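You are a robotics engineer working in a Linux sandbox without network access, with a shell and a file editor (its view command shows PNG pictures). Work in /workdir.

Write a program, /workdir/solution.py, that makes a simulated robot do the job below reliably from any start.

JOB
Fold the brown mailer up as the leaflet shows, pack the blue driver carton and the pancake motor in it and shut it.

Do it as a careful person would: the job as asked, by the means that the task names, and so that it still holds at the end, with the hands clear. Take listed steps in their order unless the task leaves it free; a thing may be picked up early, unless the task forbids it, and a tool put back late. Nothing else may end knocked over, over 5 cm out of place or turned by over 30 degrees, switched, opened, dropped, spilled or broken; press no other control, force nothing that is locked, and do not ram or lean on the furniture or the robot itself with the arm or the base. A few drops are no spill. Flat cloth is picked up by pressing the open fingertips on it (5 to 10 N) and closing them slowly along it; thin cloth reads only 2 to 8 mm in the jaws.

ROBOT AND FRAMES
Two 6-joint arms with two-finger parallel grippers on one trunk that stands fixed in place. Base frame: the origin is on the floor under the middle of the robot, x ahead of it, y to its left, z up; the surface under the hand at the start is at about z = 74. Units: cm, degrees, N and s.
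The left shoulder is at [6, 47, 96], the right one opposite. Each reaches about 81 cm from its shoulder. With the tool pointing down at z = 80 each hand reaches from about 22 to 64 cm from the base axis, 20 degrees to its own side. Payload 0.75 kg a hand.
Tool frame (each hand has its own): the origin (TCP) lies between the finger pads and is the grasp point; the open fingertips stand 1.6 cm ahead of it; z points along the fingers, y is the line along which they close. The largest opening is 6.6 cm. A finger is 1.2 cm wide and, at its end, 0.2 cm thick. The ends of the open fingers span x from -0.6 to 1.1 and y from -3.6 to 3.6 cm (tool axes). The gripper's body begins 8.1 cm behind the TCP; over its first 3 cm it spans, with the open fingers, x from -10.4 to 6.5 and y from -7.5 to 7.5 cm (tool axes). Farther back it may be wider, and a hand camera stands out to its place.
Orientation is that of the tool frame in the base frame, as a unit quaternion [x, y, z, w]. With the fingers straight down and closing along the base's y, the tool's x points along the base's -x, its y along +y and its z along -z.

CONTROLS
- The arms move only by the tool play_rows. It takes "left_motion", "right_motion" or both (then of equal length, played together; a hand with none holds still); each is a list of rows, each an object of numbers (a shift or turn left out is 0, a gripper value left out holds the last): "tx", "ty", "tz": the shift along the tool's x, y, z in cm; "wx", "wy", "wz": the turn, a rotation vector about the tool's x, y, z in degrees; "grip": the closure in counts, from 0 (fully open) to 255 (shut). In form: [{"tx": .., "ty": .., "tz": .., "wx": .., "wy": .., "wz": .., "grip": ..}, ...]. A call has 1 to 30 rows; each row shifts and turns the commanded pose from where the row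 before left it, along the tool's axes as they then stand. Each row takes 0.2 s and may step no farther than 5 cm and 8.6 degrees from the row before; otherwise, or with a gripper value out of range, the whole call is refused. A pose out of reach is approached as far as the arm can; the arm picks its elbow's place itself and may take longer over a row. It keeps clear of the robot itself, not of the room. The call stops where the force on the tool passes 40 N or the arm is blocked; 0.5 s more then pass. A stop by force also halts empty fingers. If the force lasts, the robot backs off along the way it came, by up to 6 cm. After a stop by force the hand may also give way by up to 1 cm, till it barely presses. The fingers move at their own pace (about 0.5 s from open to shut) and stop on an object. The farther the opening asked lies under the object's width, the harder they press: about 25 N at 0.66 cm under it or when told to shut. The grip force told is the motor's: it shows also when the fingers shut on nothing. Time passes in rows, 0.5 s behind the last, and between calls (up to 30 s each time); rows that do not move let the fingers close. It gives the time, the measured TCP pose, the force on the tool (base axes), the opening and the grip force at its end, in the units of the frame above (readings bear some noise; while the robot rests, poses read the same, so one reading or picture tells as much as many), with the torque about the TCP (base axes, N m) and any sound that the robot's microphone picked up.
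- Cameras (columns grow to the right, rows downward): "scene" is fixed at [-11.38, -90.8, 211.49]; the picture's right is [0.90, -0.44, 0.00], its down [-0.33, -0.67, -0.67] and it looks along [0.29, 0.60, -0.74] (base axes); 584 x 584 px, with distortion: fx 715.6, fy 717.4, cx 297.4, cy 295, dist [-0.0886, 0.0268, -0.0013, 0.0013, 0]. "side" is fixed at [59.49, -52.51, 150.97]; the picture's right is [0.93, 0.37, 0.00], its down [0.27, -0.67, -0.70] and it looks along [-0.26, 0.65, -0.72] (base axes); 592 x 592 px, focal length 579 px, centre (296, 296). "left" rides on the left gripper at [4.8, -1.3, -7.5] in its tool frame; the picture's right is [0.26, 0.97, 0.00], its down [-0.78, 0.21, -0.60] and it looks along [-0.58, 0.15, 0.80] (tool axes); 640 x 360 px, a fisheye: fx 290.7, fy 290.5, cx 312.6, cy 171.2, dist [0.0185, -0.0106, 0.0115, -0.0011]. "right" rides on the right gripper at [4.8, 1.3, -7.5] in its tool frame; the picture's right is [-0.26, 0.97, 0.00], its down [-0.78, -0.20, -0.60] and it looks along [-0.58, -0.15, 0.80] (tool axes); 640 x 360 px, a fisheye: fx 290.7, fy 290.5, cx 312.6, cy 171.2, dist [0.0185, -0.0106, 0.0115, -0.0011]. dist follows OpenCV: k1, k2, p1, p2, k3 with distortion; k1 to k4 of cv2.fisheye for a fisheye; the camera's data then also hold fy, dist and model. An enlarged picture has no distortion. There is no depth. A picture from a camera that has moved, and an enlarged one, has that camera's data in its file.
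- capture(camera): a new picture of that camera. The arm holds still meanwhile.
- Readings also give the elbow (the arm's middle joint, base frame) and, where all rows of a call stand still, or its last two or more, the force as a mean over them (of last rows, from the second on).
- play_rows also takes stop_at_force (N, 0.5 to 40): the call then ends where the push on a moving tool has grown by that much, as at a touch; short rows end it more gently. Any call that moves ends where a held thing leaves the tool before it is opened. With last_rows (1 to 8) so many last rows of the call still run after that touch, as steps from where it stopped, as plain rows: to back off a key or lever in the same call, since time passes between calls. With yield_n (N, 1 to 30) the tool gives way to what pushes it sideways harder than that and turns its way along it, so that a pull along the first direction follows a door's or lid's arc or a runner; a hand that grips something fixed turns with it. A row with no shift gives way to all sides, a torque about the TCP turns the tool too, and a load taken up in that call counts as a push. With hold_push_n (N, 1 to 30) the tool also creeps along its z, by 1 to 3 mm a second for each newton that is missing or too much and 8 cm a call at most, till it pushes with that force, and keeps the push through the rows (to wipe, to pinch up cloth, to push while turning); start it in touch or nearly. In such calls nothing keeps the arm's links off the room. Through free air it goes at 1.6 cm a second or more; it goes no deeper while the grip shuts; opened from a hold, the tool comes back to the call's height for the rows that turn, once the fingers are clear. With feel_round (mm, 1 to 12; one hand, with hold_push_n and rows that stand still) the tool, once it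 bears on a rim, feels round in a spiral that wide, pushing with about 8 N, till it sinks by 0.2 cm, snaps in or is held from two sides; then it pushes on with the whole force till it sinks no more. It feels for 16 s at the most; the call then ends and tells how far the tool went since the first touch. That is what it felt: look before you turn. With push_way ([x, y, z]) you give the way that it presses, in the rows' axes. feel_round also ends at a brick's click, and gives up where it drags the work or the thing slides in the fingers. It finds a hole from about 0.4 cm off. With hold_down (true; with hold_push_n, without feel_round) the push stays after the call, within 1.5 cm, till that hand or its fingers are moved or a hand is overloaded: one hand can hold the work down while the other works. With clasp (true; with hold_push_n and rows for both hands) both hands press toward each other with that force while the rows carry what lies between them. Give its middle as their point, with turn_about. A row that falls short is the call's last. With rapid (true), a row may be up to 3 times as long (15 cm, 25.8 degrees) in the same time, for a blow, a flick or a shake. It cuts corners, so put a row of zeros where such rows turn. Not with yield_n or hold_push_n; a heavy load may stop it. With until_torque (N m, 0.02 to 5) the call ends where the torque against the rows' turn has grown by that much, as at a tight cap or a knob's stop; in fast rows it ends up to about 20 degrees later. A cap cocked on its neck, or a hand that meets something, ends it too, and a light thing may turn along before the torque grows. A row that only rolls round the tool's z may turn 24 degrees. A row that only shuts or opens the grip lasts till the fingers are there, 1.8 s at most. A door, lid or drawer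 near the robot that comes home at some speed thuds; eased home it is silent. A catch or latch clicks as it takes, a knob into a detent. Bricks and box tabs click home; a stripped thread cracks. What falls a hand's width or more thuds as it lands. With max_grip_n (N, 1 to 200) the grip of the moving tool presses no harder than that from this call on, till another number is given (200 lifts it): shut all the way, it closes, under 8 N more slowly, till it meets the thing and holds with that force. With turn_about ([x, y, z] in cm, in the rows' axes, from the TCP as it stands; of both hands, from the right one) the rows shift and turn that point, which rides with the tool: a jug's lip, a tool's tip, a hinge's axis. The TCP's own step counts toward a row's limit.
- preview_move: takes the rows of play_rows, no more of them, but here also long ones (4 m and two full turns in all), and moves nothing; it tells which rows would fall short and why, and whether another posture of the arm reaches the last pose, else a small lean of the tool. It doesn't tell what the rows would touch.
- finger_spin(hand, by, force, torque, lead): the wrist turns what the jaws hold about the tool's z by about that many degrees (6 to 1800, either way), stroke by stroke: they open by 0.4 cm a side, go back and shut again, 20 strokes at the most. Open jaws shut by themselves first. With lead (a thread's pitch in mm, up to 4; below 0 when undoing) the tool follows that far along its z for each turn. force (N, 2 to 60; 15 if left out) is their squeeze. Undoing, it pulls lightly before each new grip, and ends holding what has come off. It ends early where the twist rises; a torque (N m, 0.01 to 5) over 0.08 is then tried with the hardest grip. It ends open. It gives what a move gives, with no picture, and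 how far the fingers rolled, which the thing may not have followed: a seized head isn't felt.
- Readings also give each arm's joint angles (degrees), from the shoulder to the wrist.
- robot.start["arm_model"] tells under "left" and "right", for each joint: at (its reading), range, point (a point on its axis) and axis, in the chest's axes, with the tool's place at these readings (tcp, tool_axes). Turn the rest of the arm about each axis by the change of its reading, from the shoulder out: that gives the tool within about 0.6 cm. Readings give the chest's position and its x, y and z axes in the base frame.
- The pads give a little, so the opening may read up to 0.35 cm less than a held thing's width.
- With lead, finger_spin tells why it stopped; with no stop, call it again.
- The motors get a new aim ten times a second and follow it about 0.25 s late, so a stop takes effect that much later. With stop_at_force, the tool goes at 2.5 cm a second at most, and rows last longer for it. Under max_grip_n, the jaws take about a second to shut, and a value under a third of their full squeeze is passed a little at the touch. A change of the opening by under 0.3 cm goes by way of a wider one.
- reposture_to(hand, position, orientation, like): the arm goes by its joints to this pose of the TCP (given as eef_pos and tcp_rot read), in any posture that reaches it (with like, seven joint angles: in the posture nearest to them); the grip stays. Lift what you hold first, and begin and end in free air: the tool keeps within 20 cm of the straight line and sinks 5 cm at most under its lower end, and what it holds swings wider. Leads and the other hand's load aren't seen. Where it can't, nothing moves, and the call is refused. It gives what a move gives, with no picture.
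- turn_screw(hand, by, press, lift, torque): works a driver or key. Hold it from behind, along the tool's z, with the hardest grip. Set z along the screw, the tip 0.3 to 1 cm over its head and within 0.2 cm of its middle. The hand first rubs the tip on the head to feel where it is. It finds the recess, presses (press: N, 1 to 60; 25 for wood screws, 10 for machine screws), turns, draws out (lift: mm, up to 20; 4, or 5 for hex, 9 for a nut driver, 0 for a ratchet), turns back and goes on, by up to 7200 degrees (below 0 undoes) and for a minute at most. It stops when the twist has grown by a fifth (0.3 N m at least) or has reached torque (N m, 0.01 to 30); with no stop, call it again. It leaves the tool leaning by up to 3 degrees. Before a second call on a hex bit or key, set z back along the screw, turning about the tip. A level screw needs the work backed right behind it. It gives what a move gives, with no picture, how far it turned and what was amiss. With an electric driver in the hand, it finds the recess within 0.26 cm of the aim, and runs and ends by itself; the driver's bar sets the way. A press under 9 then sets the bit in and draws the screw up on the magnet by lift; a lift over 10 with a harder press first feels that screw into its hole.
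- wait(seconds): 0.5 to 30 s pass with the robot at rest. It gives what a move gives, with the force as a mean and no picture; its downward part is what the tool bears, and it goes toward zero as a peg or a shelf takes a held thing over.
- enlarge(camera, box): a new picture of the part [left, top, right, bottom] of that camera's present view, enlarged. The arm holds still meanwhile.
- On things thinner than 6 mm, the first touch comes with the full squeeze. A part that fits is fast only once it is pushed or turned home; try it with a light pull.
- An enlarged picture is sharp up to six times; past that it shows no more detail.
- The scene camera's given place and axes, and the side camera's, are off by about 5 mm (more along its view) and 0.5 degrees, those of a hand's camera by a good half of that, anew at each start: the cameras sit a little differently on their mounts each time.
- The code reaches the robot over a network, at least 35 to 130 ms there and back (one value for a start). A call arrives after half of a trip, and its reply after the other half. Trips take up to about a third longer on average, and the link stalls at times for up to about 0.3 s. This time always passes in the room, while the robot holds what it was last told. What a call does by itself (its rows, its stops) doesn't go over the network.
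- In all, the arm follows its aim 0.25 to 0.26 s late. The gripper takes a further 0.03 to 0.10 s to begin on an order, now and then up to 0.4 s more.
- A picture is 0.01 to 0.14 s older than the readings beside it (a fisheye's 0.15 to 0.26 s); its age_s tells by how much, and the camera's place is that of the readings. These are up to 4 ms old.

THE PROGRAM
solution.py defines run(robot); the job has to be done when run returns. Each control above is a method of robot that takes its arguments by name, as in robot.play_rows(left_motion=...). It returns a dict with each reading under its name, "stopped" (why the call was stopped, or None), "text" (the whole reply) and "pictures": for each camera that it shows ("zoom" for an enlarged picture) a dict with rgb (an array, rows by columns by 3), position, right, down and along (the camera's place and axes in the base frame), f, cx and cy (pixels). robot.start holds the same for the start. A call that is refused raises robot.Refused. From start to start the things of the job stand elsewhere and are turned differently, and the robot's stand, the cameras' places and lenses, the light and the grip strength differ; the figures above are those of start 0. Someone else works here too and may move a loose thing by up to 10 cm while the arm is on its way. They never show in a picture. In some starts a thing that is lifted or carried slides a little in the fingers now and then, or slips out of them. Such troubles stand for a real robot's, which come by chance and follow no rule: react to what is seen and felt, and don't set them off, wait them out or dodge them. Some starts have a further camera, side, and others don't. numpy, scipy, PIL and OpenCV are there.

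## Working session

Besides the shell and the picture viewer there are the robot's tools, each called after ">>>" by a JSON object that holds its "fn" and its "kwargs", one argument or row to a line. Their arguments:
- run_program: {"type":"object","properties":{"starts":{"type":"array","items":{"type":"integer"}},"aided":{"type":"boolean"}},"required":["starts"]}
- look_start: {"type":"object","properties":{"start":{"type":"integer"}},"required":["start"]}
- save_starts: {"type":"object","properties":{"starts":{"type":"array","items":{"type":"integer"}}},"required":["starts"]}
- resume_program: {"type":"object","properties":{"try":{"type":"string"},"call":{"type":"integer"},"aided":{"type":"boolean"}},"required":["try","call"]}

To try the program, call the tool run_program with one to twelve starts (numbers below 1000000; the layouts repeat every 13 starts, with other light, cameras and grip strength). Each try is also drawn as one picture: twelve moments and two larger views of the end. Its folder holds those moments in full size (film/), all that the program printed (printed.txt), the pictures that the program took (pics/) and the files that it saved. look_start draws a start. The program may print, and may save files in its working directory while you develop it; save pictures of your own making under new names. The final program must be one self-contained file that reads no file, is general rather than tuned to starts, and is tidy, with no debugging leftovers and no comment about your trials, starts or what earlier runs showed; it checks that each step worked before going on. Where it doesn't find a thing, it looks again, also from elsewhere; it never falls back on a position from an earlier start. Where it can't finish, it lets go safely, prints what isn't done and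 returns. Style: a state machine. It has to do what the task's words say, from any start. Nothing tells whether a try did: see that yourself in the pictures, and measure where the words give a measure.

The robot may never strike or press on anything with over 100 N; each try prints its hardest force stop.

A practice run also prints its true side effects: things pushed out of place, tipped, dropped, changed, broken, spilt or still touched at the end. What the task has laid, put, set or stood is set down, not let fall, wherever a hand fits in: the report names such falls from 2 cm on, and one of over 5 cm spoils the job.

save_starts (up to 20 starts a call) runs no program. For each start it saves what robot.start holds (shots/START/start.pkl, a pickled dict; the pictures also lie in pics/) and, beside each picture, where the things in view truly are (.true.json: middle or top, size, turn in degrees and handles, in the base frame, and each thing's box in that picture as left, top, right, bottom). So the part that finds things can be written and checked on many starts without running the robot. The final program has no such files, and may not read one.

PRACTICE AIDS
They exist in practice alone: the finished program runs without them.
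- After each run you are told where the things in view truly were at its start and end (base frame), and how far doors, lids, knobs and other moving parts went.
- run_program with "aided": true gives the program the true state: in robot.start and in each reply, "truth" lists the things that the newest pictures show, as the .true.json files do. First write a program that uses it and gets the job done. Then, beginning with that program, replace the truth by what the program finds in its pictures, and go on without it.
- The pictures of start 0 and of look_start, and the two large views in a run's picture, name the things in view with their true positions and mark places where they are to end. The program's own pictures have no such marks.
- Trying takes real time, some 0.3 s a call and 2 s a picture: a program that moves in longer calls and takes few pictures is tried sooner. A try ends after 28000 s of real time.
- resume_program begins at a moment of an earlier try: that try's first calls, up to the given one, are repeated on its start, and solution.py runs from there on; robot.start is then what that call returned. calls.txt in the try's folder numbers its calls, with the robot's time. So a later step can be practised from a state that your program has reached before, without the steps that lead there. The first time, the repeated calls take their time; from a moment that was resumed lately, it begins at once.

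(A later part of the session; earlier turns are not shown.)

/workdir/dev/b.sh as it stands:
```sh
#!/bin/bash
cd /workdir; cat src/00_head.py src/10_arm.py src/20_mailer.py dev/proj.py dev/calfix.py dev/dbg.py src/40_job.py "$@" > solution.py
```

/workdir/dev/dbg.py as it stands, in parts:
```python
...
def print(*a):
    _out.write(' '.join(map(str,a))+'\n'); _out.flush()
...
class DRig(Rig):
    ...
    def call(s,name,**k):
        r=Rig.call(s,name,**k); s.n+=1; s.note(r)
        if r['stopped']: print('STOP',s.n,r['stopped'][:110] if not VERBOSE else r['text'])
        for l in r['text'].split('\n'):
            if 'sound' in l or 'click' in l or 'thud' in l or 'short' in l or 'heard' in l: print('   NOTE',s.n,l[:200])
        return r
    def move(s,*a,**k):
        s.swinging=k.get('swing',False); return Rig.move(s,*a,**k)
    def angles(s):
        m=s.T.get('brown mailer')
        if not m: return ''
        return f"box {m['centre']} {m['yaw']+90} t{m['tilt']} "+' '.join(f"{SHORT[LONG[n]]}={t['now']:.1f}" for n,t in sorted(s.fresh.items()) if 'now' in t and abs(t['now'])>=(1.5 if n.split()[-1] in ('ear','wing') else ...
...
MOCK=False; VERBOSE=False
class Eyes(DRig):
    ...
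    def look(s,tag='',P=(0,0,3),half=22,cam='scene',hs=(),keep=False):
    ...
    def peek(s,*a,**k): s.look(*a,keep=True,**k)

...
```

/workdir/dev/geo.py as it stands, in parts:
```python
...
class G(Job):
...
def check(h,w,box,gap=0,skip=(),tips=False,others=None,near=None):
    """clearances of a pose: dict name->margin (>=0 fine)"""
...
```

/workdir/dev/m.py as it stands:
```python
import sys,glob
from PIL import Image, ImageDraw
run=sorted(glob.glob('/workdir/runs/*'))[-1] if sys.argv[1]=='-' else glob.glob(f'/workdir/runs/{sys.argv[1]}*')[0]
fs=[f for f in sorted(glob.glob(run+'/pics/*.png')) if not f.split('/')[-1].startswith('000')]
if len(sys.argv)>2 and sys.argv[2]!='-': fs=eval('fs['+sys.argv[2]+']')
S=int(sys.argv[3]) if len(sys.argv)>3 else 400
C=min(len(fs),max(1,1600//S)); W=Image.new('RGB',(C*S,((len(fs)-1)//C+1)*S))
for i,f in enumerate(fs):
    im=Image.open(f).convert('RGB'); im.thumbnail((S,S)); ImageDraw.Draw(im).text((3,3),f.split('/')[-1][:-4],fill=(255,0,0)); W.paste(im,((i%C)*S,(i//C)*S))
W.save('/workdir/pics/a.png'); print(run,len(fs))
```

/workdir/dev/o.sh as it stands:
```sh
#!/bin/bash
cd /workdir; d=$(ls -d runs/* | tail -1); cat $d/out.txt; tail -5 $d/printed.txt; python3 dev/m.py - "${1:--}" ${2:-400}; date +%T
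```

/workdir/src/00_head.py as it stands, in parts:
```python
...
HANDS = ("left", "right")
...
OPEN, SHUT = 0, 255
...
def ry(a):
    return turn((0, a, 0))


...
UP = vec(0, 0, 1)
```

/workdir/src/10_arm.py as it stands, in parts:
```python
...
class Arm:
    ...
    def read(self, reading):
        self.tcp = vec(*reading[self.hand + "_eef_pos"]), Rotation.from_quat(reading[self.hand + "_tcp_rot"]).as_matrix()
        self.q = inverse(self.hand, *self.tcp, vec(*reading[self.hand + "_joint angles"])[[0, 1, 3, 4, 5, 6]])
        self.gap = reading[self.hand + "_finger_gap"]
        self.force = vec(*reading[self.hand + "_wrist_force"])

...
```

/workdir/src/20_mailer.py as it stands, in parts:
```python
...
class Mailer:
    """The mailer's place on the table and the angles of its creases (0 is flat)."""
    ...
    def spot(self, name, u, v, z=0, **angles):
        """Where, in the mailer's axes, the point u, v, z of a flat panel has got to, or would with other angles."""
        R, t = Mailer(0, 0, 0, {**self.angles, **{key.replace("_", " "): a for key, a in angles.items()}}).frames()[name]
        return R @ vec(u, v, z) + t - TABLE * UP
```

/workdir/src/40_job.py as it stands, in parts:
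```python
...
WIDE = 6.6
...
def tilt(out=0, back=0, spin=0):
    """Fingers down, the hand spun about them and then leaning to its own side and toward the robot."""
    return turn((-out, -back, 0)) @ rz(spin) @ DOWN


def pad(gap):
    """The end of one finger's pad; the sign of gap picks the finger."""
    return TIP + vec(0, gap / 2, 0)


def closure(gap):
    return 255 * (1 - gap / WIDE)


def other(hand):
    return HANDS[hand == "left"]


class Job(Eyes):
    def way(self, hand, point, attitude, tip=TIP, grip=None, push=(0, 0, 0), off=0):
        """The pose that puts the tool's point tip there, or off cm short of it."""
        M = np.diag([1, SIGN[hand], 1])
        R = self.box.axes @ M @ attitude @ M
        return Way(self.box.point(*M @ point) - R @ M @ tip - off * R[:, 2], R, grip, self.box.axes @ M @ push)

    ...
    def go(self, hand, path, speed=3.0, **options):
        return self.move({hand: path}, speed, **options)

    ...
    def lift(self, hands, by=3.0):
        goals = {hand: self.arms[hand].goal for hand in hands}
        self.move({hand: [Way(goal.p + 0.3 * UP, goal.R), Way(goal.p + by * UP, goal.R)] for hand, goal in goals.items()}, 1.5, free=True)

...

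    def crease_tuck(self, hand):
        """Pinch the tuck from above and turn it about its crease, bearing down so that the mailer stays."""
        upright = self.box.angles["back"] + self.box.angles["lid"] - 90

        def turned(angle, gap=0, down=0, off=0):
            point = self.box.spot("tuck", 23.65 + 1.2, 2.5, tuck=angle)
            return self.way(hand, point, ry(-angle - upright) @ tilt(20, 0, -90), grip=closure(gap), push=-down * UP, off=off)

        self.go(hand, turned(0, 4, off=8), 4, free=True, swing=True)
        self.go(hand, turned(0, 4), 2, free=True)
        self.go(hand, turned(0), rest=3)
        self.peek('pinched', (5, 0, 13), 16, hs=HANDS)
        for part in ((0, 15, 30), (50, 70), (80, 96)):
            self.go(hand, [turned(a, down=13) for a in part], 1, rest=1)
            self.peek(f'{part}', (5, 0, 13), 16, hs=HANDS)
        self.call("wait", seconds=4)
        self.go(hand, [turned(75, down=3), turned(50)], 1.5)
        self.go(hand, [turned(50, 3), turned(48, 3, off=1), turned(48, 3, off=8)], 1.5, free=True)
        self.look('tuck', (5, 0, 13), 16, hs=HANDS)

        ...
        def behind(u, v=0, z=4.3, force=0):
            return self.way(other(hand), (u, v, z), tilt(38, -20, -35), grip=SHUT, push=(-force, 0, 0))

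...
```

```bash
cd /workdir && dev/o.sh 2: 320 | sed -E 's/ [LR](be|fe|i|o|t)=[-0-9.]*//g'
```

```text
[1 591s] start | box [35.1, 2.9, 74.1] -2.0 t0 Lw=92.8 Rw=93.2 tuck=-1.2
[6 603s] pinched | l e=[-0.23  0.27  0.15] F=[ 6 -1  0] | r e=[-0.02  0.06 -0.18] F=[-10 -10   0] | box [35.1, 2.9, 74.1] -2.0 t0 B=85.1 Lw=92.7 lid=5.8 Rw=93.1 tuck=-0.8
[8 606s] (0, 15, 30) | l e=[-0.25  0.28  0.15] F=[ 5  0 -1] | r e=[-0.73  0.09 -0.27] F=[2 7 9] | box [35.1, 2.9, 74.6] -2.0 t4 B=85.1 F=90.4 Lw=92.7 lid=16.7 Rw=93.1 tuck=19.0
[10 609s] (50, 70) | l e=[-0.26  0.28  0.16] F=[ 4 -1  0] | r e=[-0.38 -0.56 -2.42] F=[-1  1  3] | box [42.0, 1.9, 74.2] -3.0 t0 B=88.4 F=90.4 Lw=92.6 lid=40.7 Rw=93.1 tuck=27.2
[12 611s] (80, 96) | l e=[-0.27  0.28  0.16] F=[ 4 -1 -1] | r e=[-0.27 -0.45 -2.32] F=[-3 -7  4] | box [44.3, 2.0, 74.8] -2.0 t6 B=88.4 F=90.4 Lw=92.6 lid=43.9 Rw=93.1 tuck=42.6
[16 621s] tuck | l e=[-0.28  0.28  0.2 ] F=[ 2  0 -1] | r e=[ 0.02 -0.04  0.1 ] F=[ 5  8 -2] | box [40.4, 2.6, 74.1] -1.0 t0 F=90.4 Lw=92.6 lid=21.1 Rw=93.0 tuck=22.2
[20 630s] leaning | l e=[ 0.22 -0.23  0.36] F=[-6  2  2] | r e=[-0.49  0.34  0.44] F=[5 9 3] | box [42.3, 3.0, 74.1] 0.0 t0 F=90.4 Lw=92.6 lid=49.0 Rw=93.0 tuck=21.8
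[22 633s] behind | l e=[1.52 0.97 0.06] F=[20 -9 -7] | r e=[-0.93  0.6   0.54] F=[1 6 4] | box [41.9, 3.4, 74.1] 1.0 t0 B=89.5 F=90.4 Lw=92.6 lid=47.4 Rw=93.0 tuck=21.8
[24 636s] ((48, 106, 3, 2), (54, 113, 2, 3)) | l e=[1.65 1.47 0.15] F=[ 1  5 -6] | r e=[-1.82  1.17  0.41] F=[-10  -1  10] | box [42.2, 3.9, 74.1] 0.0 t0 B=90.5 F=90.4 Lw=92.5 lid=64.2 Rw=93.0 tuck=0.6
[26 637s] ((62, 113, 3, 2),) | l e=[1.92 1.46 0.46] F=[14 -3 -6] | r e=[-2.01  1.08 -0.04] F=[-7  2  7] | box [42.4, 3.9, 74.1] 1.0 t0 B=90.5 F=90.4 Lw=92.5 lid=72.9 Rw=93.0 tuck=-1.9
[28 638s] ((70, 113, 4, 2),) | l e=[1.91 1.29 0.55] F=[22 -8 -5] | r e=[-2.13  0.97 -0.3 ] F=[-8  1  6] | box [42.4, 3.8, 74.1] 1.0 t0 B=90.7 F=90.4 Lw=92.5 lid=79.7 Rw=93.0 tuck=-5.8
[30 641s] opened | l e=[0.74 0.22 0.62] F=[14 -7 -5] | r e=[-0.49  0.12 -0.19] F=[-6 -8  5] | box [41.3, 3.4, 74.1] 2.0 t0 B=91.2 F=90.4 Lw=92.5 lid=76.7 Rw=92.9 tuck=-7.4
[34 650s] down | l e=[-0.01 -0.05  0.25] F=[10 -3 -4] | r e=[-0.41  0.17  0.41] F=[ -7 -10  21] | box [41.3, 3.5, 74.1] 2.0 t0 F=90.4 Lw=92.5 lid=88.6 Rw=92.9 tuck=-32.1
[36 653s] shut | l e=[-0.02 -0.03  0.3 ] F=[ 8 -3 -4] | r e=[-0.04  0.03  0.1 ] F=[ 2  3 -5] | box [41.4, 3.5, 74.1] 1.0 t0 F=90.4 Lw=92.5 lid=55.0 Rw=92.9 tuck=-11.6
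[38 674s] shut | l e=[0.01 0.12 0.6 ] F=[ 0 -1 -1] | r e=[0.04 0.16 0.85] F=[ 3  4 -3] | box [41.4, 3.5, 74.1] 1.0 t0 F=90.4 Lw=92.5 lid=55.0 Rw=92.9 tuck=-11.6
/workdir/runs/084_start7 14
01:43:48
```

View /workdir/pics/a.png

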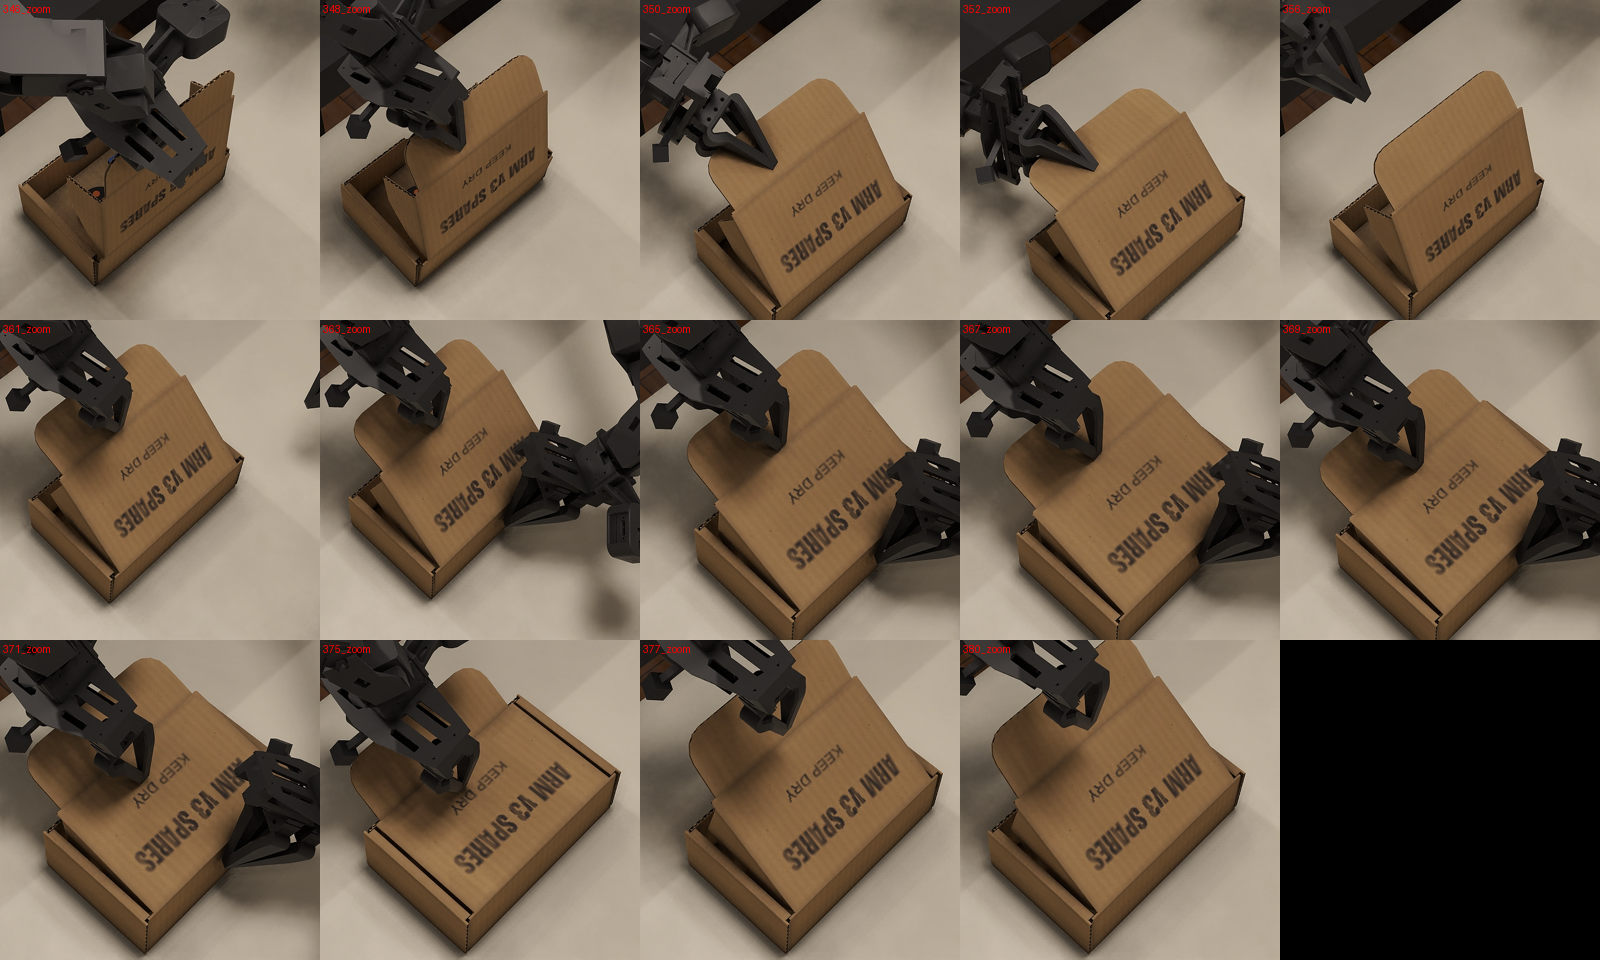

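```bash
cd /workdir && cat > dev/s4.py <<'E'
exec(open('/workdir/dev/geo.py').read())
base={'front':90,'back':85.5,**{f'{a} {b}':90 for a in HANDS for b in ('front ear','back ear','outer','top','inner','wing')}}
res=[]
for out in (35,42,50,58,65):
  for back in (-38,-32,-27,-22,-17):
    for spin in (-70,-55,-40,-25,0,30,50,70):
      m=9;why=''
      for x in (36,32.5):
        for L,t in ((3,0),(62,112)):
          g=G((x,0,0)); g.box.angles.update(base,lid=L,tuck=t)
          c=g.box.spot('lid',24,1.5,0)
          wb=g.way('right',c,tilt(18,np.interp(L,(5,60,90),(0,25,12)),-90))
          o,q,X=check('right',wb,g.box,5)
          w=g.way('left',(6.9,0,5.2),tilt(out,back,spin))
          o,q,_=check('left',w,g.box,0,others=X)
          k=min(o,key=o.get)
          if o[k]<m: m,why=o[k],f'{k} x{x} L{L}'
          if m<-.5: break
        if m<-.5: break
      res.append((round(float(m),2),out,back,spin,why))
for r in sorted(res)[::-1][:14]: print(r)
E
python3 dev/s4.py
```

```text
(-0.38, 65, -32, -25, 'left wing x32.5 L3')
(-0.4, 65, -17, 30, 'lid x36 L3')
(-0.4, 65, -17, 0, 'back x36 L3')
(-0.4, 65, -17, -25, 'back x36 L3')
(-0.4, 65, -17, -40, 'lid x36 L3')
(-0.4, 65, -17, -55, 'back x36 L3')
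(-0.4, 65, -17, -70, 'lid x36 L3')
(-0.4, 65, -22, 0, 'back x36 L3')
(-0.4, 65, -22, -25, 'lid x36 L3')
(-0.4, 65, -22, -40, 'lid x36 L3')
(-0.4, 65, -22, -55, 'lid x36 L3')
(-0.4, 65, -22, -70, 'lid x36 L3')
(-0.4, 65, -27, 0, 'back x36 L3')
(-0.4, 65, -27, -25, 'lid x36 L3')
```

```bash
cd /workdir && cat > dev/s4.py <<'E'
exec(open('/workdir/dev/geo.py').read())
base={'front':90,'back':85.5,**{f'{a} {b}':90 for a in HANDS for b in ('front ear','back ear','outer','top','inner','wing')}}
for v in (3,4.5,6):
 res=[]
 for out in (42,50,58,65):
  for back in (-32,-27,-22):
    for spin in (-55,-40,-25,0,30,50,70,90):
      m=9;why=''
      for x in (36,32.5):
        for L,t in ((3,0),(62,112)):
          g=G((x,0,0)); g.box.angles.update(base,lid=L,tuck=t)
          c=g.box.spot('lid',24,-3,0)
          wb=g.way('right',c,tilt(28,np.interp(L,(5,60,90),(0,25,12)),-90))
          o,q,X=check('right',wb,g.box,5)
          w=g.way('left',(6.9,v,5.2),tilt(out,back,spin))
          o,q,_=check('left',w,g.box,0,others=X)
          k=min(o,key=o.get)
          if o[k]<m: m,why=o[k],f'{k} x{x} L{L}'
          if m<-.2: break
        if m<-.2: break
      res.append((round(float(m),2),out,back,spin,why))
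 for r in sorted(res)[::-1][:5]: print(v,r)
E
python3 dev/s4.py
```

```text
3 (-0.03, 42, -32, -25, 'lid x32.5 L3')
3 (-0.04, 42, -32, 70, 'lid x36 L3')
3 (-0.07, 50, -32, -25, 'lid x32.5 L3')
3 (-0.09, 50, -32, 70, 'lid x32.5 L3')
3 (-0.11, 50, -32, 0, 'lid x36 L3')
4.5 (0.24, 42, -32, 0, 'left wing x36 L3')
4.5 (0.07, 50, -32, 0, 'back x36 L3')
4.5 (0.01, 42, -32, 90, 'lid x36 L3')
4.5 (-0.03, 42, -32, -25, 'lid x36 L3')
4.5 (-0.04, 50, -32, 90, 'back x32.5 L3')
6 (0.73, 65, -27, -55, 'left outer x36 L3')
6 (0.62, 58, -32, -55, 'lim x36 L3')
6 (0.62, 50, -32, 0, 'lid x36 L3')
6 (0.61, 50, -32, 30, 'lid x32.5 L3')
6 (0.6, 58, -32, -40, 'lim x36 L3')
```

```bash
cd /workdir && python3 - <<'E'
s=open('src/40_job.py').read()
a=s.index("    def crease_tuck(self")
s=s[:a]+'''    def behind(self, hand, off=0, v=5.5, force=0):
        """Shut fingertips behind the back wall, so that the mailer can't slide away."""
        return self.way(hand, self.box.spot("back", 11, v, -0.5 - off), tilt(48, -32), grip=SHUT, push=(-force, 0, 0))

    def crease_tuck(self, hand):
        """Pinch the tuck from above and turn it about its crease."""
        upright = self.box.angles["back"] + self.box.angles["lid"] - 90
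        stop = other(hand)

        def turned(angle, gap=0, push=0, off=0):
            point = self.box.spot("tuck", 23.65 + 1.2, -3.5, tuck=angle)
            return self.way(hand, point, ry(-angle - upright) @ tilt(28, 0, -90), grip=closure(gap), push=(push, 0, -push / 2), off=off)

        self.move({hand: turned(0, 4, off=7), stop: self.behind(stop, 2, 20)}, 4, free=True, swing=True)
        self.move({hand: turned(0, 4), stop: [self.behind(stop, 1.5), self.behind(stop)]}, 2, free=True)
        self.go(hand, turned(0), rest=3)
        self.peek('pinched', (5, 0, 13), 16, hs=HANDS)
        for part in ((15, 30), (50, 70), (82, 98)):
            self.move({hand: [turned(a, push=3) for a in part], stop: self.behind(stop, force=2)}, 1, rest=1)
            self.peek(f'{part}', (5, 0, 13), 16, hs=HANDS)
        self.call("wait", seconds=4)
        self.move({hand: [turned(75, push=2), turned(52)], stop: self.behind(stop)}, 1.5)
        self.go(hand, [turned(52, 3), turned(50, 3, off=1), turned(50, 3, off=8)], 1.5, free=True)
        self.look('tuck', (5, 0, 13), 16, hs=HANDS)

    def shut(self, hand):
        """Straddle the tuck's crease, squeeze the tuck in and carry the lid over till the tuck is behind the front wall."""
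        stop, v = other(hand), -3.5

        def corner(lid, tuck, down=0, inward=0, up=0):
            attitude = tilt(np.interp(lid, (10, 50), (26, 18)), np.interp(lid, (5, 60), (0, 25)), -90)
            front = self.box.spot("tuck", 23.65 + np.interp(tuck, (70, 105), (4.3, 3.6)), v, -0.25, lid=lid, tuck=tuck)
            crease, below = (self.box.spot("lid", 23.65, v, z, lid=lid) for z in (-0.15, 0.85))
            across, below = attitude[:, 1], below - crease
            gap = (crease - front) @ below / (across @ below) + np.interp(tuck, (80, 100, 113), (0.8, 0, -0.4))
            return self.way(hand, front + across * gap / 2 + up * UP, attitude, grip=closure(min(WIDE, gap)), push=(inward, 0, -down))

        def on_top(lid, down):
            point = self.box.spot("lid", 19.7, v, -0.15, lid=lid)
            return self.way(hand, point, tilt(18, np.interp(lid, (66, 90), (25, 12)), -90), pad(WIDE), OPEN, -down * UP)

        lid, tuck = self.box.angles["lid"], self.box.angles["tuck"]
        self.move({hand: corner(lid, tuck, up=4), stop: self.behind(stop, 0.3)}, 4, free=True, swing=True)
        self.move({hand: corner(lid, tuck, up=1), stop: self.behind(stop)}, 2, free=True)
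        self.peek('above', (5, 0, 10), 16, hs=HANDS)
        for part in (((lid + 4, 70, 3, 1), (lid + 8, 88, 4, 1)), ((28, 98, 3, 1), (40, 104, 3, 2)), ((48, 110, 3, 2), (54, 113, 2, 3)), ((62, 113, 3, 2),), ((70, 113, 4, 2),)):
            if part[0][0] > 45:
                self.box.angles["back"] = 90
            self.move({hand: [corner(*step) for step in part], stop: self.behind(stop, 0, 4.5, part[-1][3])}, 0.5, rest=1)
            self.peek(f'{part}', (0, 0, 9), 14, hs=HANDS)
        self.move({hand: [on_top(71, 4), on_top(74, 4)], stop: self.behind(stop, 1.5)}, 0.2)
        self.peek('opened', (0, 0, 6), 14, hs=HANDS)
        self.go(hand, [on_top(80, 6), on_top(93, 12)], 0.4)
        self.go(stop, self.behind(stop, 2, 20), free=True)
        self.call("wait", seconds=4)
        self.peek('down', (0, 0, 6), 14, hs=HANDS)
        self.lift([hand], 10)
        self.look('shut', (0, 0, 6), 14, hs=HANDS)
        self.call("wait", seconds=20)
        self.look('shut', (0, 0, 6), 14, hs=HANDS)
'''
open('src/40_job.py','w').write(s)
E
cat > dev/r.py <<'E'

def run(robot):
    j=Job(robot); j.look('start',(0,0,3),14)
    if MOCK: j.box=Mailer(35.1,2.9,-2,{'lid':5,'left wing':92,'right wing':92})
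    j.box.angles.update({'front':90,'back':85.5,**{f'{a} {b}':90 for a in HANDS for b in ('front ear','back ear','outer','top','inner')}})
    if j.box.angles['lid']<1: j.box.angles['lid']=5
    j.move({h:j.way(h,(-1.2,28,18),tilt(15,0,-30)) for h in HANDS},4,free=True,swing=True)
    j.moving={'tuck'}
    j.crease_tuck('left')
    if MOCK: j.box.angles['tuck']=48
    j.moving={'tuck','lid','left wing','right wing'}
    j.shut('left')
E
dev/b.sh dev/r.py; python3 dev/mock.py -v | grep -v '^\[' | tail -n +2
```

```text
2 crease_tuck:845 [ 44  29  63  21  70 -52] [17 50 82 56 79 -9] l tips-tuck 0.5
3 crease_tuck:846 [ 47  36  63  22  62 -52] [32 58 64 62 73  5] 
4 crease_tuck:847 [ 47  36  63  22  62 -52] 
5 crease_tuck:850 [ 56  24  89 -11  28 -36] [32 58 64 62 73  5] 
6 crease_tuck:850 [  66   28  106 -122   40   60] [32 58 64 62 73  5] l -jointstep -16.3
7 crease_tuck:850 [  68   42  106 -141   72   66] [32 58 64 62 73  5] 
9 crease_tuck:853 [ 63  23 101 -87  22  31] [32 58 64 62 73  5] l -jointstep -15.7
10 crease_tuck:854 [ 67   9 111 -74  26  21] 
11 shut:874 [ 48  34  54  18  74 -46] [32 59 63 62 73  6] r tips-back 0.0; r tips-lid 0.2; r tips-right back ear 0.5; r tips-right outer 0.7; r tips-right top 1.0; r tips-right inner 1.0; r tips-right wing 0.4; r fingers-back 1.1; r fingers-lid 0.8; r fingers-right back ear 1.1; r fingers-right outer 1.0; r fingers-right top 1.3; r fingers-right wing 0.9; l tips-tuck 1.4
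12 shut:875 [ 48  34  59  19  68 -48] [32 58 64 62 73  5] 
13 shut:880 [ 51  31  73  17  55 -48] [33 59 62 62 73  7] r fingers-back 0.6
14 shut:880 [ 61  27  88  -5  40 -28] [33 59 62 62 73  7] r fingers-back 0.6
15 shut:880 [ 66  28  94 -21  33 -11] [33 59 63 62 72  6] r fingers-back 0.6
16 shut:880 [ 67  30  96 -30  31  -2] [33 59 63 62 72  6] r fingers-back 0.6
17 shut:880 [ 67  31  96 -31  29  -1] [33 59 63 62 72  6] r fingers-back 0.6
18 shut:882 [ 67  31  95 -22  30  -8] [32 60 61 61 74  7] 
19 shut:884 [ 64  34  93  -4  32 -25] 
20 shut:885 [ 17  50  83  57  78 -10] 
22 shut:888/lift:511 [ 64  24  87  -3  47 -26] 
time 77 calls 23
```

```bash
cd /workdir && python3 - <<'E'
s=open('src/40_job.py').read()
s=s.replace("ry(-angle - upright) @ tilt(28, 0, -90)","ry(-angle - upright) @ tilt(22, 0, -90)")
s=s.replace("self.move({hand: corner(lid, tuck, up=4), stop: self.behind(stop, 0.3)}, 4, free=True, swing=True)","self.go(hand, corner(lid, tuck, up=4.5), 4, free=True, swing=True)")
s=s.replace("self.behind(stop)}, 2, free=True)\n        self.peek('above'","self.behind(stop)}, 2)\n        self.peek('above'")
s=s.replace("turned(0, 4, off=7)","turned(0, 4, off=8)")
open('src/40_job.py','w').write(s)
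E
dev/b.sh dev/r.py; python3 dev/mock.py -v | grep -v '^\[' | tail -n +2 | head -10
```

```text
2 crease_tuck:845 [ 46  33  52  15  80 -46] [17 50 82 56 79 -9] l tips-tuck 1.1
3 crease_tuck:846 [ 49  39  55  16  70 -47] [32 58 64 62 73  5] 
4 crease_tuck:847 [ 49  39  55  16  70 -47] 
5 crease_tuck:850 [ 58  26  84 -18  36 -29] [32 58 64 62 73  5] 
6 crease_tuck:850 [  69   30  102 -110   44   50] [32 58 64 62 73  5] l -jointstep -14.3
7 crease_tuck:850 [  70   44  102 -133   74   62] [32 58 64 62 73  5] 
9 crease_tuck:853 [ 65  25  97 -75  30  21] [32 58 64 62 73  5] l -jointstep -14.0
10 crease_tuck:854 [ 70  12 105 -66  35  15] 
11 shut:874 [ 48  34  53  18  74 -46] 
12 shut:875 [ 48  34  59  19  68 -48] [32 58 64 62 73  5] 
```

>>> {"fn": "resume_program", "kwargs": {
  "try": "082_start7",
  "call": 286,
  "aided": true
}}

```text
start 7: the program ran to its end; ended at 676 s after 39 calls; force stops 0; side effects: none; picture: runs/085_start7/film.png
truly, at the start (base frame, cm): brown mailer middle [30.1, 9.2, 74.1], turned -80.0 degrees; blue driver carton middle [46.9, 43.0, 74.9], turned -20.0 degrees; brown mailer inside top [30.5, 9.3, 74.3], turned -80.0 degrees; pancake motor middle [35.3, -25.2, 74.9], turned -84.0 degrees; brown mailer left lid wing middle [45.8, 23.3, 74.1], turned to 0.0 degrees (shut 90.0, open 0.0); brown mailer right outer wall middle [32.4, -3.6, 74.1], turned to -0.0 degrees (shut 90.0, open 0.0); brown mailer right front ear middle [23.5, -4.3, 74.1], turned to -0.0 degrees (shut 90.0, open 0.0); brown mailer right wall top middle [33.0, -7.0, 74.1], turned to 0.0 degrees (shut 90.0, open 0.0); brown mailer left back ear middle [36.7, 22.7, 74.1], turned to 0.0 degrees (shut 90.0, open 0.0); brown mailer right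 inner wall middle [33.7, -10.4, 74.1], turned to 0.0 degrees (shut 90.0, open 0.0); brown mailer front wall middle [21.2, 7.6, 74.1], turned to 0.0 degrees (shut 90.0, open 0.0); brown mailer right back ear middle [41.0, -1.1, 74.1], turned to 0.0 degrees (shut 90.0, open 0.0); brown mailer left inner wall middle [26.5, 28.8, 74.1], turned to 0.0 degrees (shut 90.0, open 0.0); brown mailer left wall top middle [27.2, 25.4, 74.1], turned to 0.0 degrees (shut 90.0, open 0.0); brown mailer back wall middle [39.0, 10.8, 74.1], turned to -0.0 degrees (shut 90.0, open 0.0); brown mailer left outer wall middle [27.8, 22.0, 74.1], turned to -0.0 degrees (shut 90.0, open 0.0)
truly, at the end (base frame, cm): brown mailer middle [33.4, 3.0, 74.1], turned -96.0 degrees; blue driver carton middle [33.4, 6.3, 75.2], turned 174.0 degrees; brown mailer inside top [33.8, 3.0, 74.3], turned -96.0 degrees; pancake motor middle [33.0, -0.6, 75.2], turned 91.0 degrees; brown mailer lid middle [33.5, 3.0, 81.5], turned to 78.8 degrees (shut 90.0, open 0.0); brown mailer tuck flap middle [27.8, 3.6, 79.6], turned to 96.8 degrees (shut 90.0, open 0.0); brown mailer right wall top middle [32.5, -6.5, 80.4], turned to 92.9 degrees (shut 90.0, open 0.0); brown mailer right lid wing middle [32.2, -5.5, 79.2], turned to 92.9 degrees (shut 90.0, open 0.0); brown mailer right back ear middle [35.7, -6.8, 77.1], turned to 89.5 degrees (shut 90.0, open 0.0); brown mailer front wall middle [27.3, 3.6, 77.3], turned to 84.8 degrees (shut 90.0, open 0.0); brown mailer right front ear middle [29.0, -6.1, 77.4], turned to 89.6 degrees (shut 90.0, open 0.0); brown mailer right inner wall middle [32.5, -6.1, 77.3], turned to 86.5 degrees (shut 90.0, open 0.0); brown mailer right outer wall middle [32.5, -6.8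, 77.3], turned to 89.6 degrees (shut 90.0, open 0.0); brown mailer back wall middle [39.2, 2.4, 77.3], turned to 91.2 degrees (shut 90.0, open 0.0); brown mailer left wall top middle [34.4, 12.5, 80.4], turned to 93.0 degrees (shut 90.0, open 0.0); brown mailer left lid wing middle [33.9, 11.6, 79.2], turned to 92.5 degrees (shut 90.0, open 0.0)
truly, parts that move: brown mailer left lid wing turns from 90 (shut) to 0 (open) degrees: 0 at the start, 0 to 92.8 on the way, 92.5 at the end; brown mailer right outer wall turns from 90 (shut) to 0 (open) degrees: -0 at the start, -0 to 89.6 on the way, 89.6 at the end; brown mailer right front ear turns from 90 (shut) to 0 (open) degrees: -0 at the start, -0 to 89.8 on the way, 89.6 at the end; brown mailer right wall top turns from 90 (shut) to 0 (open) degrees: 0 at the start, 0 to 93 on the way, 92.9 at the end; brown mailer left back ear turns from 90 (shut) to 0 (open) degrees: 0 at the start, 0 to 89.5 on the way, 89.5 at the end; brown mailer right inner wall turns from 90 (shut) to 0 (open) degrees: 0 at the start, 0 to 86.5 on the way, 86.5 at the end; brown mailer front wall turns from 90 (shut) to 0 (open) degrees: 0 at the start, 0 to 90.4 on the way, 84.8 at the end; brown mailer right back ear turns from 90 (shut) to 0 (open) degrees: 0 at the start, 0 to 89.5 on the way, 89.5 at the end
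```

```bash
cd /workdir && dev/o.sh 2: 320 | sed -E 's/ [LR](be|fe|i|o|t)=[-0-9.]*//g'
```

```text
[1 591s] start | box [35.1, 2.9, 74.1] -2.0 t0 Lw=92.8 Rw=93.2 tuck=-1.2
[6 604s] pinched | l e=[-0.1  -0.08 -0.05] F=[0 1 4] | r e=[ 0.4  -0.01  0.29] F=[12  7 -6] | box [35.1, 2.9, 74.1] -2.0 t0 B=85.1 F=90.4 Lw=92.7 lid=6.3 Rw=93.1 tuck=-1.0
[8 607s] (15, 30) | l e=[0.01 0.05 0.04] F=[  5 -11  -1] | r e=[ 0.06 -0.09  0.19] F=[ 2 -1 -4] | box [35.0, 3.1, 74.1] -2.0 t0 B=85.1 F=90.4 Lw=92.7 lid=5.7 Rw=93.1 tuck=25.0
[10 610s] (50, 70) | l e=[0.06 0.09 0.07] F=[-1 -1  5] | r e=[ 0.04 -0.02  0.28] F=[ 2  1 -4] | box [34.9, 3.1, 74.1] -2.0 t0 B=85.1 F=90.4 Lw=92.7 lid=4.8 Rw=93.1 tuck=68.1
[12 612s] (82, 98) | l e=[0.17 0.1  0.04] F=[-4  4  5] | r e=[0.06 0.02 0.37] F=[ 7  2 -4] | box [34.9, 3.1, 74.1] -2.0 t0 B=85.1 F=90.4 Lw=92.7 lid=4.0 Rw=93.1 tuck=97.6
[16 622s] tuck | l e=[-0.09  0.01  0.14] F=[ 4 -8 -2] | r e=[0.1  0.03 0.47] F=[ 3  3 -3] | box [35.0, 3.0, 74.1] -3.0 t0 B=85.1 F=90.4 Lw=92.6 lid=6.1 Rw=93.1 tuck=51.4
[19 626s] above | l e=[-0.14 -0.15 -0.08] F=[ 2 -1  2] | r e=[ 0.14 -0.03  0.08] F=[12  7 -6] | box [35.0, 3.0, 74.1] -3.0 t0 B=85.1 F=90.4 Lw=92.6 lid=6.2 Rw=93.0 tuck=51.4
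[21 629s] ((10.1, 70, 3, 1), (14.1, 88, 4, 1)) | l e=[0.01 0.11 0.06] F=[  7 -10   2] | r e=[ 0.06 -0.06 -0.14] F=[-7 -5  4] | box [34.9, 3.0, 74.1] -3.0 t0 B=85.1 F=90.4 Lw=92.6 lid=12.9 Rw=93.0 tuck=90.2
[23 633s] ((28, 98, 3, 1), (40, 104, 3, 2)) | l e=[0.35 0.05 0.87] F=[ 2 -5  3] | r e=[-0.17  0.3  -0.14] F=[-7 -5  4] | box [34.9, 3.0, 74.1] -3.0 t0 B=87.9 F=90.4 Lw=92.6 lid=31.2 Rw=93.0 tuck=104.7
[25 637s] ((48, 110, 3, 2), (54, 113, 2, 3)) | l e=[ 0.16 -0.02  0.07] F=[-2 -1  6] | r e=[-0.25  0.16  0.08] F=[12  7 -6] | box [34.8, 3.1, 74.1] -3.0 t0 B=91.2 F=90.4 Lw=92.6 lid=53.0 Rw=93.0 tuck=119.8
[27 639s] ((62, 113, 3, 2),) | l e=[-0.16 -0.01 -0.1 ] F=[-2  1  5] | r e=[-0.23  0.24  0.18] F=[ 5  2 -4] | box [34.7, 3.1, 74.1] -3.0 t0 B=91.2 F=90.4 Lw=92.6 lid=62.5 Rw=93.0 tuck=112.9
[29 640s] ((70, 113, 4, 2),) | l e=[-0.35 -0.06 -0.07] F=[-2  2  8] | r e=[-0.25  0.26  0.21] F=[ 5  4 -4] | box [34.7, 3.1, 74.1] -3.0 t0 B=91.2 F=90.4 Lw=92.6 lid=71.8 Rw=93.0 tuck=113.0
[31 644s] opened | l e=[0.48 0.24 0.31] F=[-1  5  9] | r e=[-0.02  0.04 -0.25] F=[2 1 2] | box [34.2, 3.0, 74.1] -4.0 t0 B=91.2 F=85.2 Lw=92.5 lid=67.3 Rw=93.0 tuck=100.2
[35 652s] down | l e=[ 1.14 -0.03  1.45] F=[-2 10 27] | r e=[-0.07  0.07  0.08] F=[ 7  2 -6] | box [34.2, 3.0, 74.1] -4.0 t0 B=91.2 F=84.8 Lw=92.5 lid=78.8 Rw=92.9 tuck=96.8
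[37 655s] shut | l e=[-0.02  0.03  0.03] F=[ 0 -2 -4] | r e=[-0.08  0.06  0.13] F=[ 7  2 -6] | box [33.4, 3.0, 74.1] -6.0 t0 B=91.2 F=84.8 Lw=92.5 lid=78.8 Rw=92.9 tuck=96.8
[39 676s] shut | l e=[-0.01 -0.12  0.62] F=[ 1 -3 -2] | r e=[-0.04  0.01  0.43] F=[ 3  1 -3] | box [33.4, 3.0, 74.1] -6.0 t0 B=91.2 F=84.8 Lw=92.5 lid=78.8 Rw=92.9 tuck=96.8
/workdir/runs/085_start7 15
01:51:47
```

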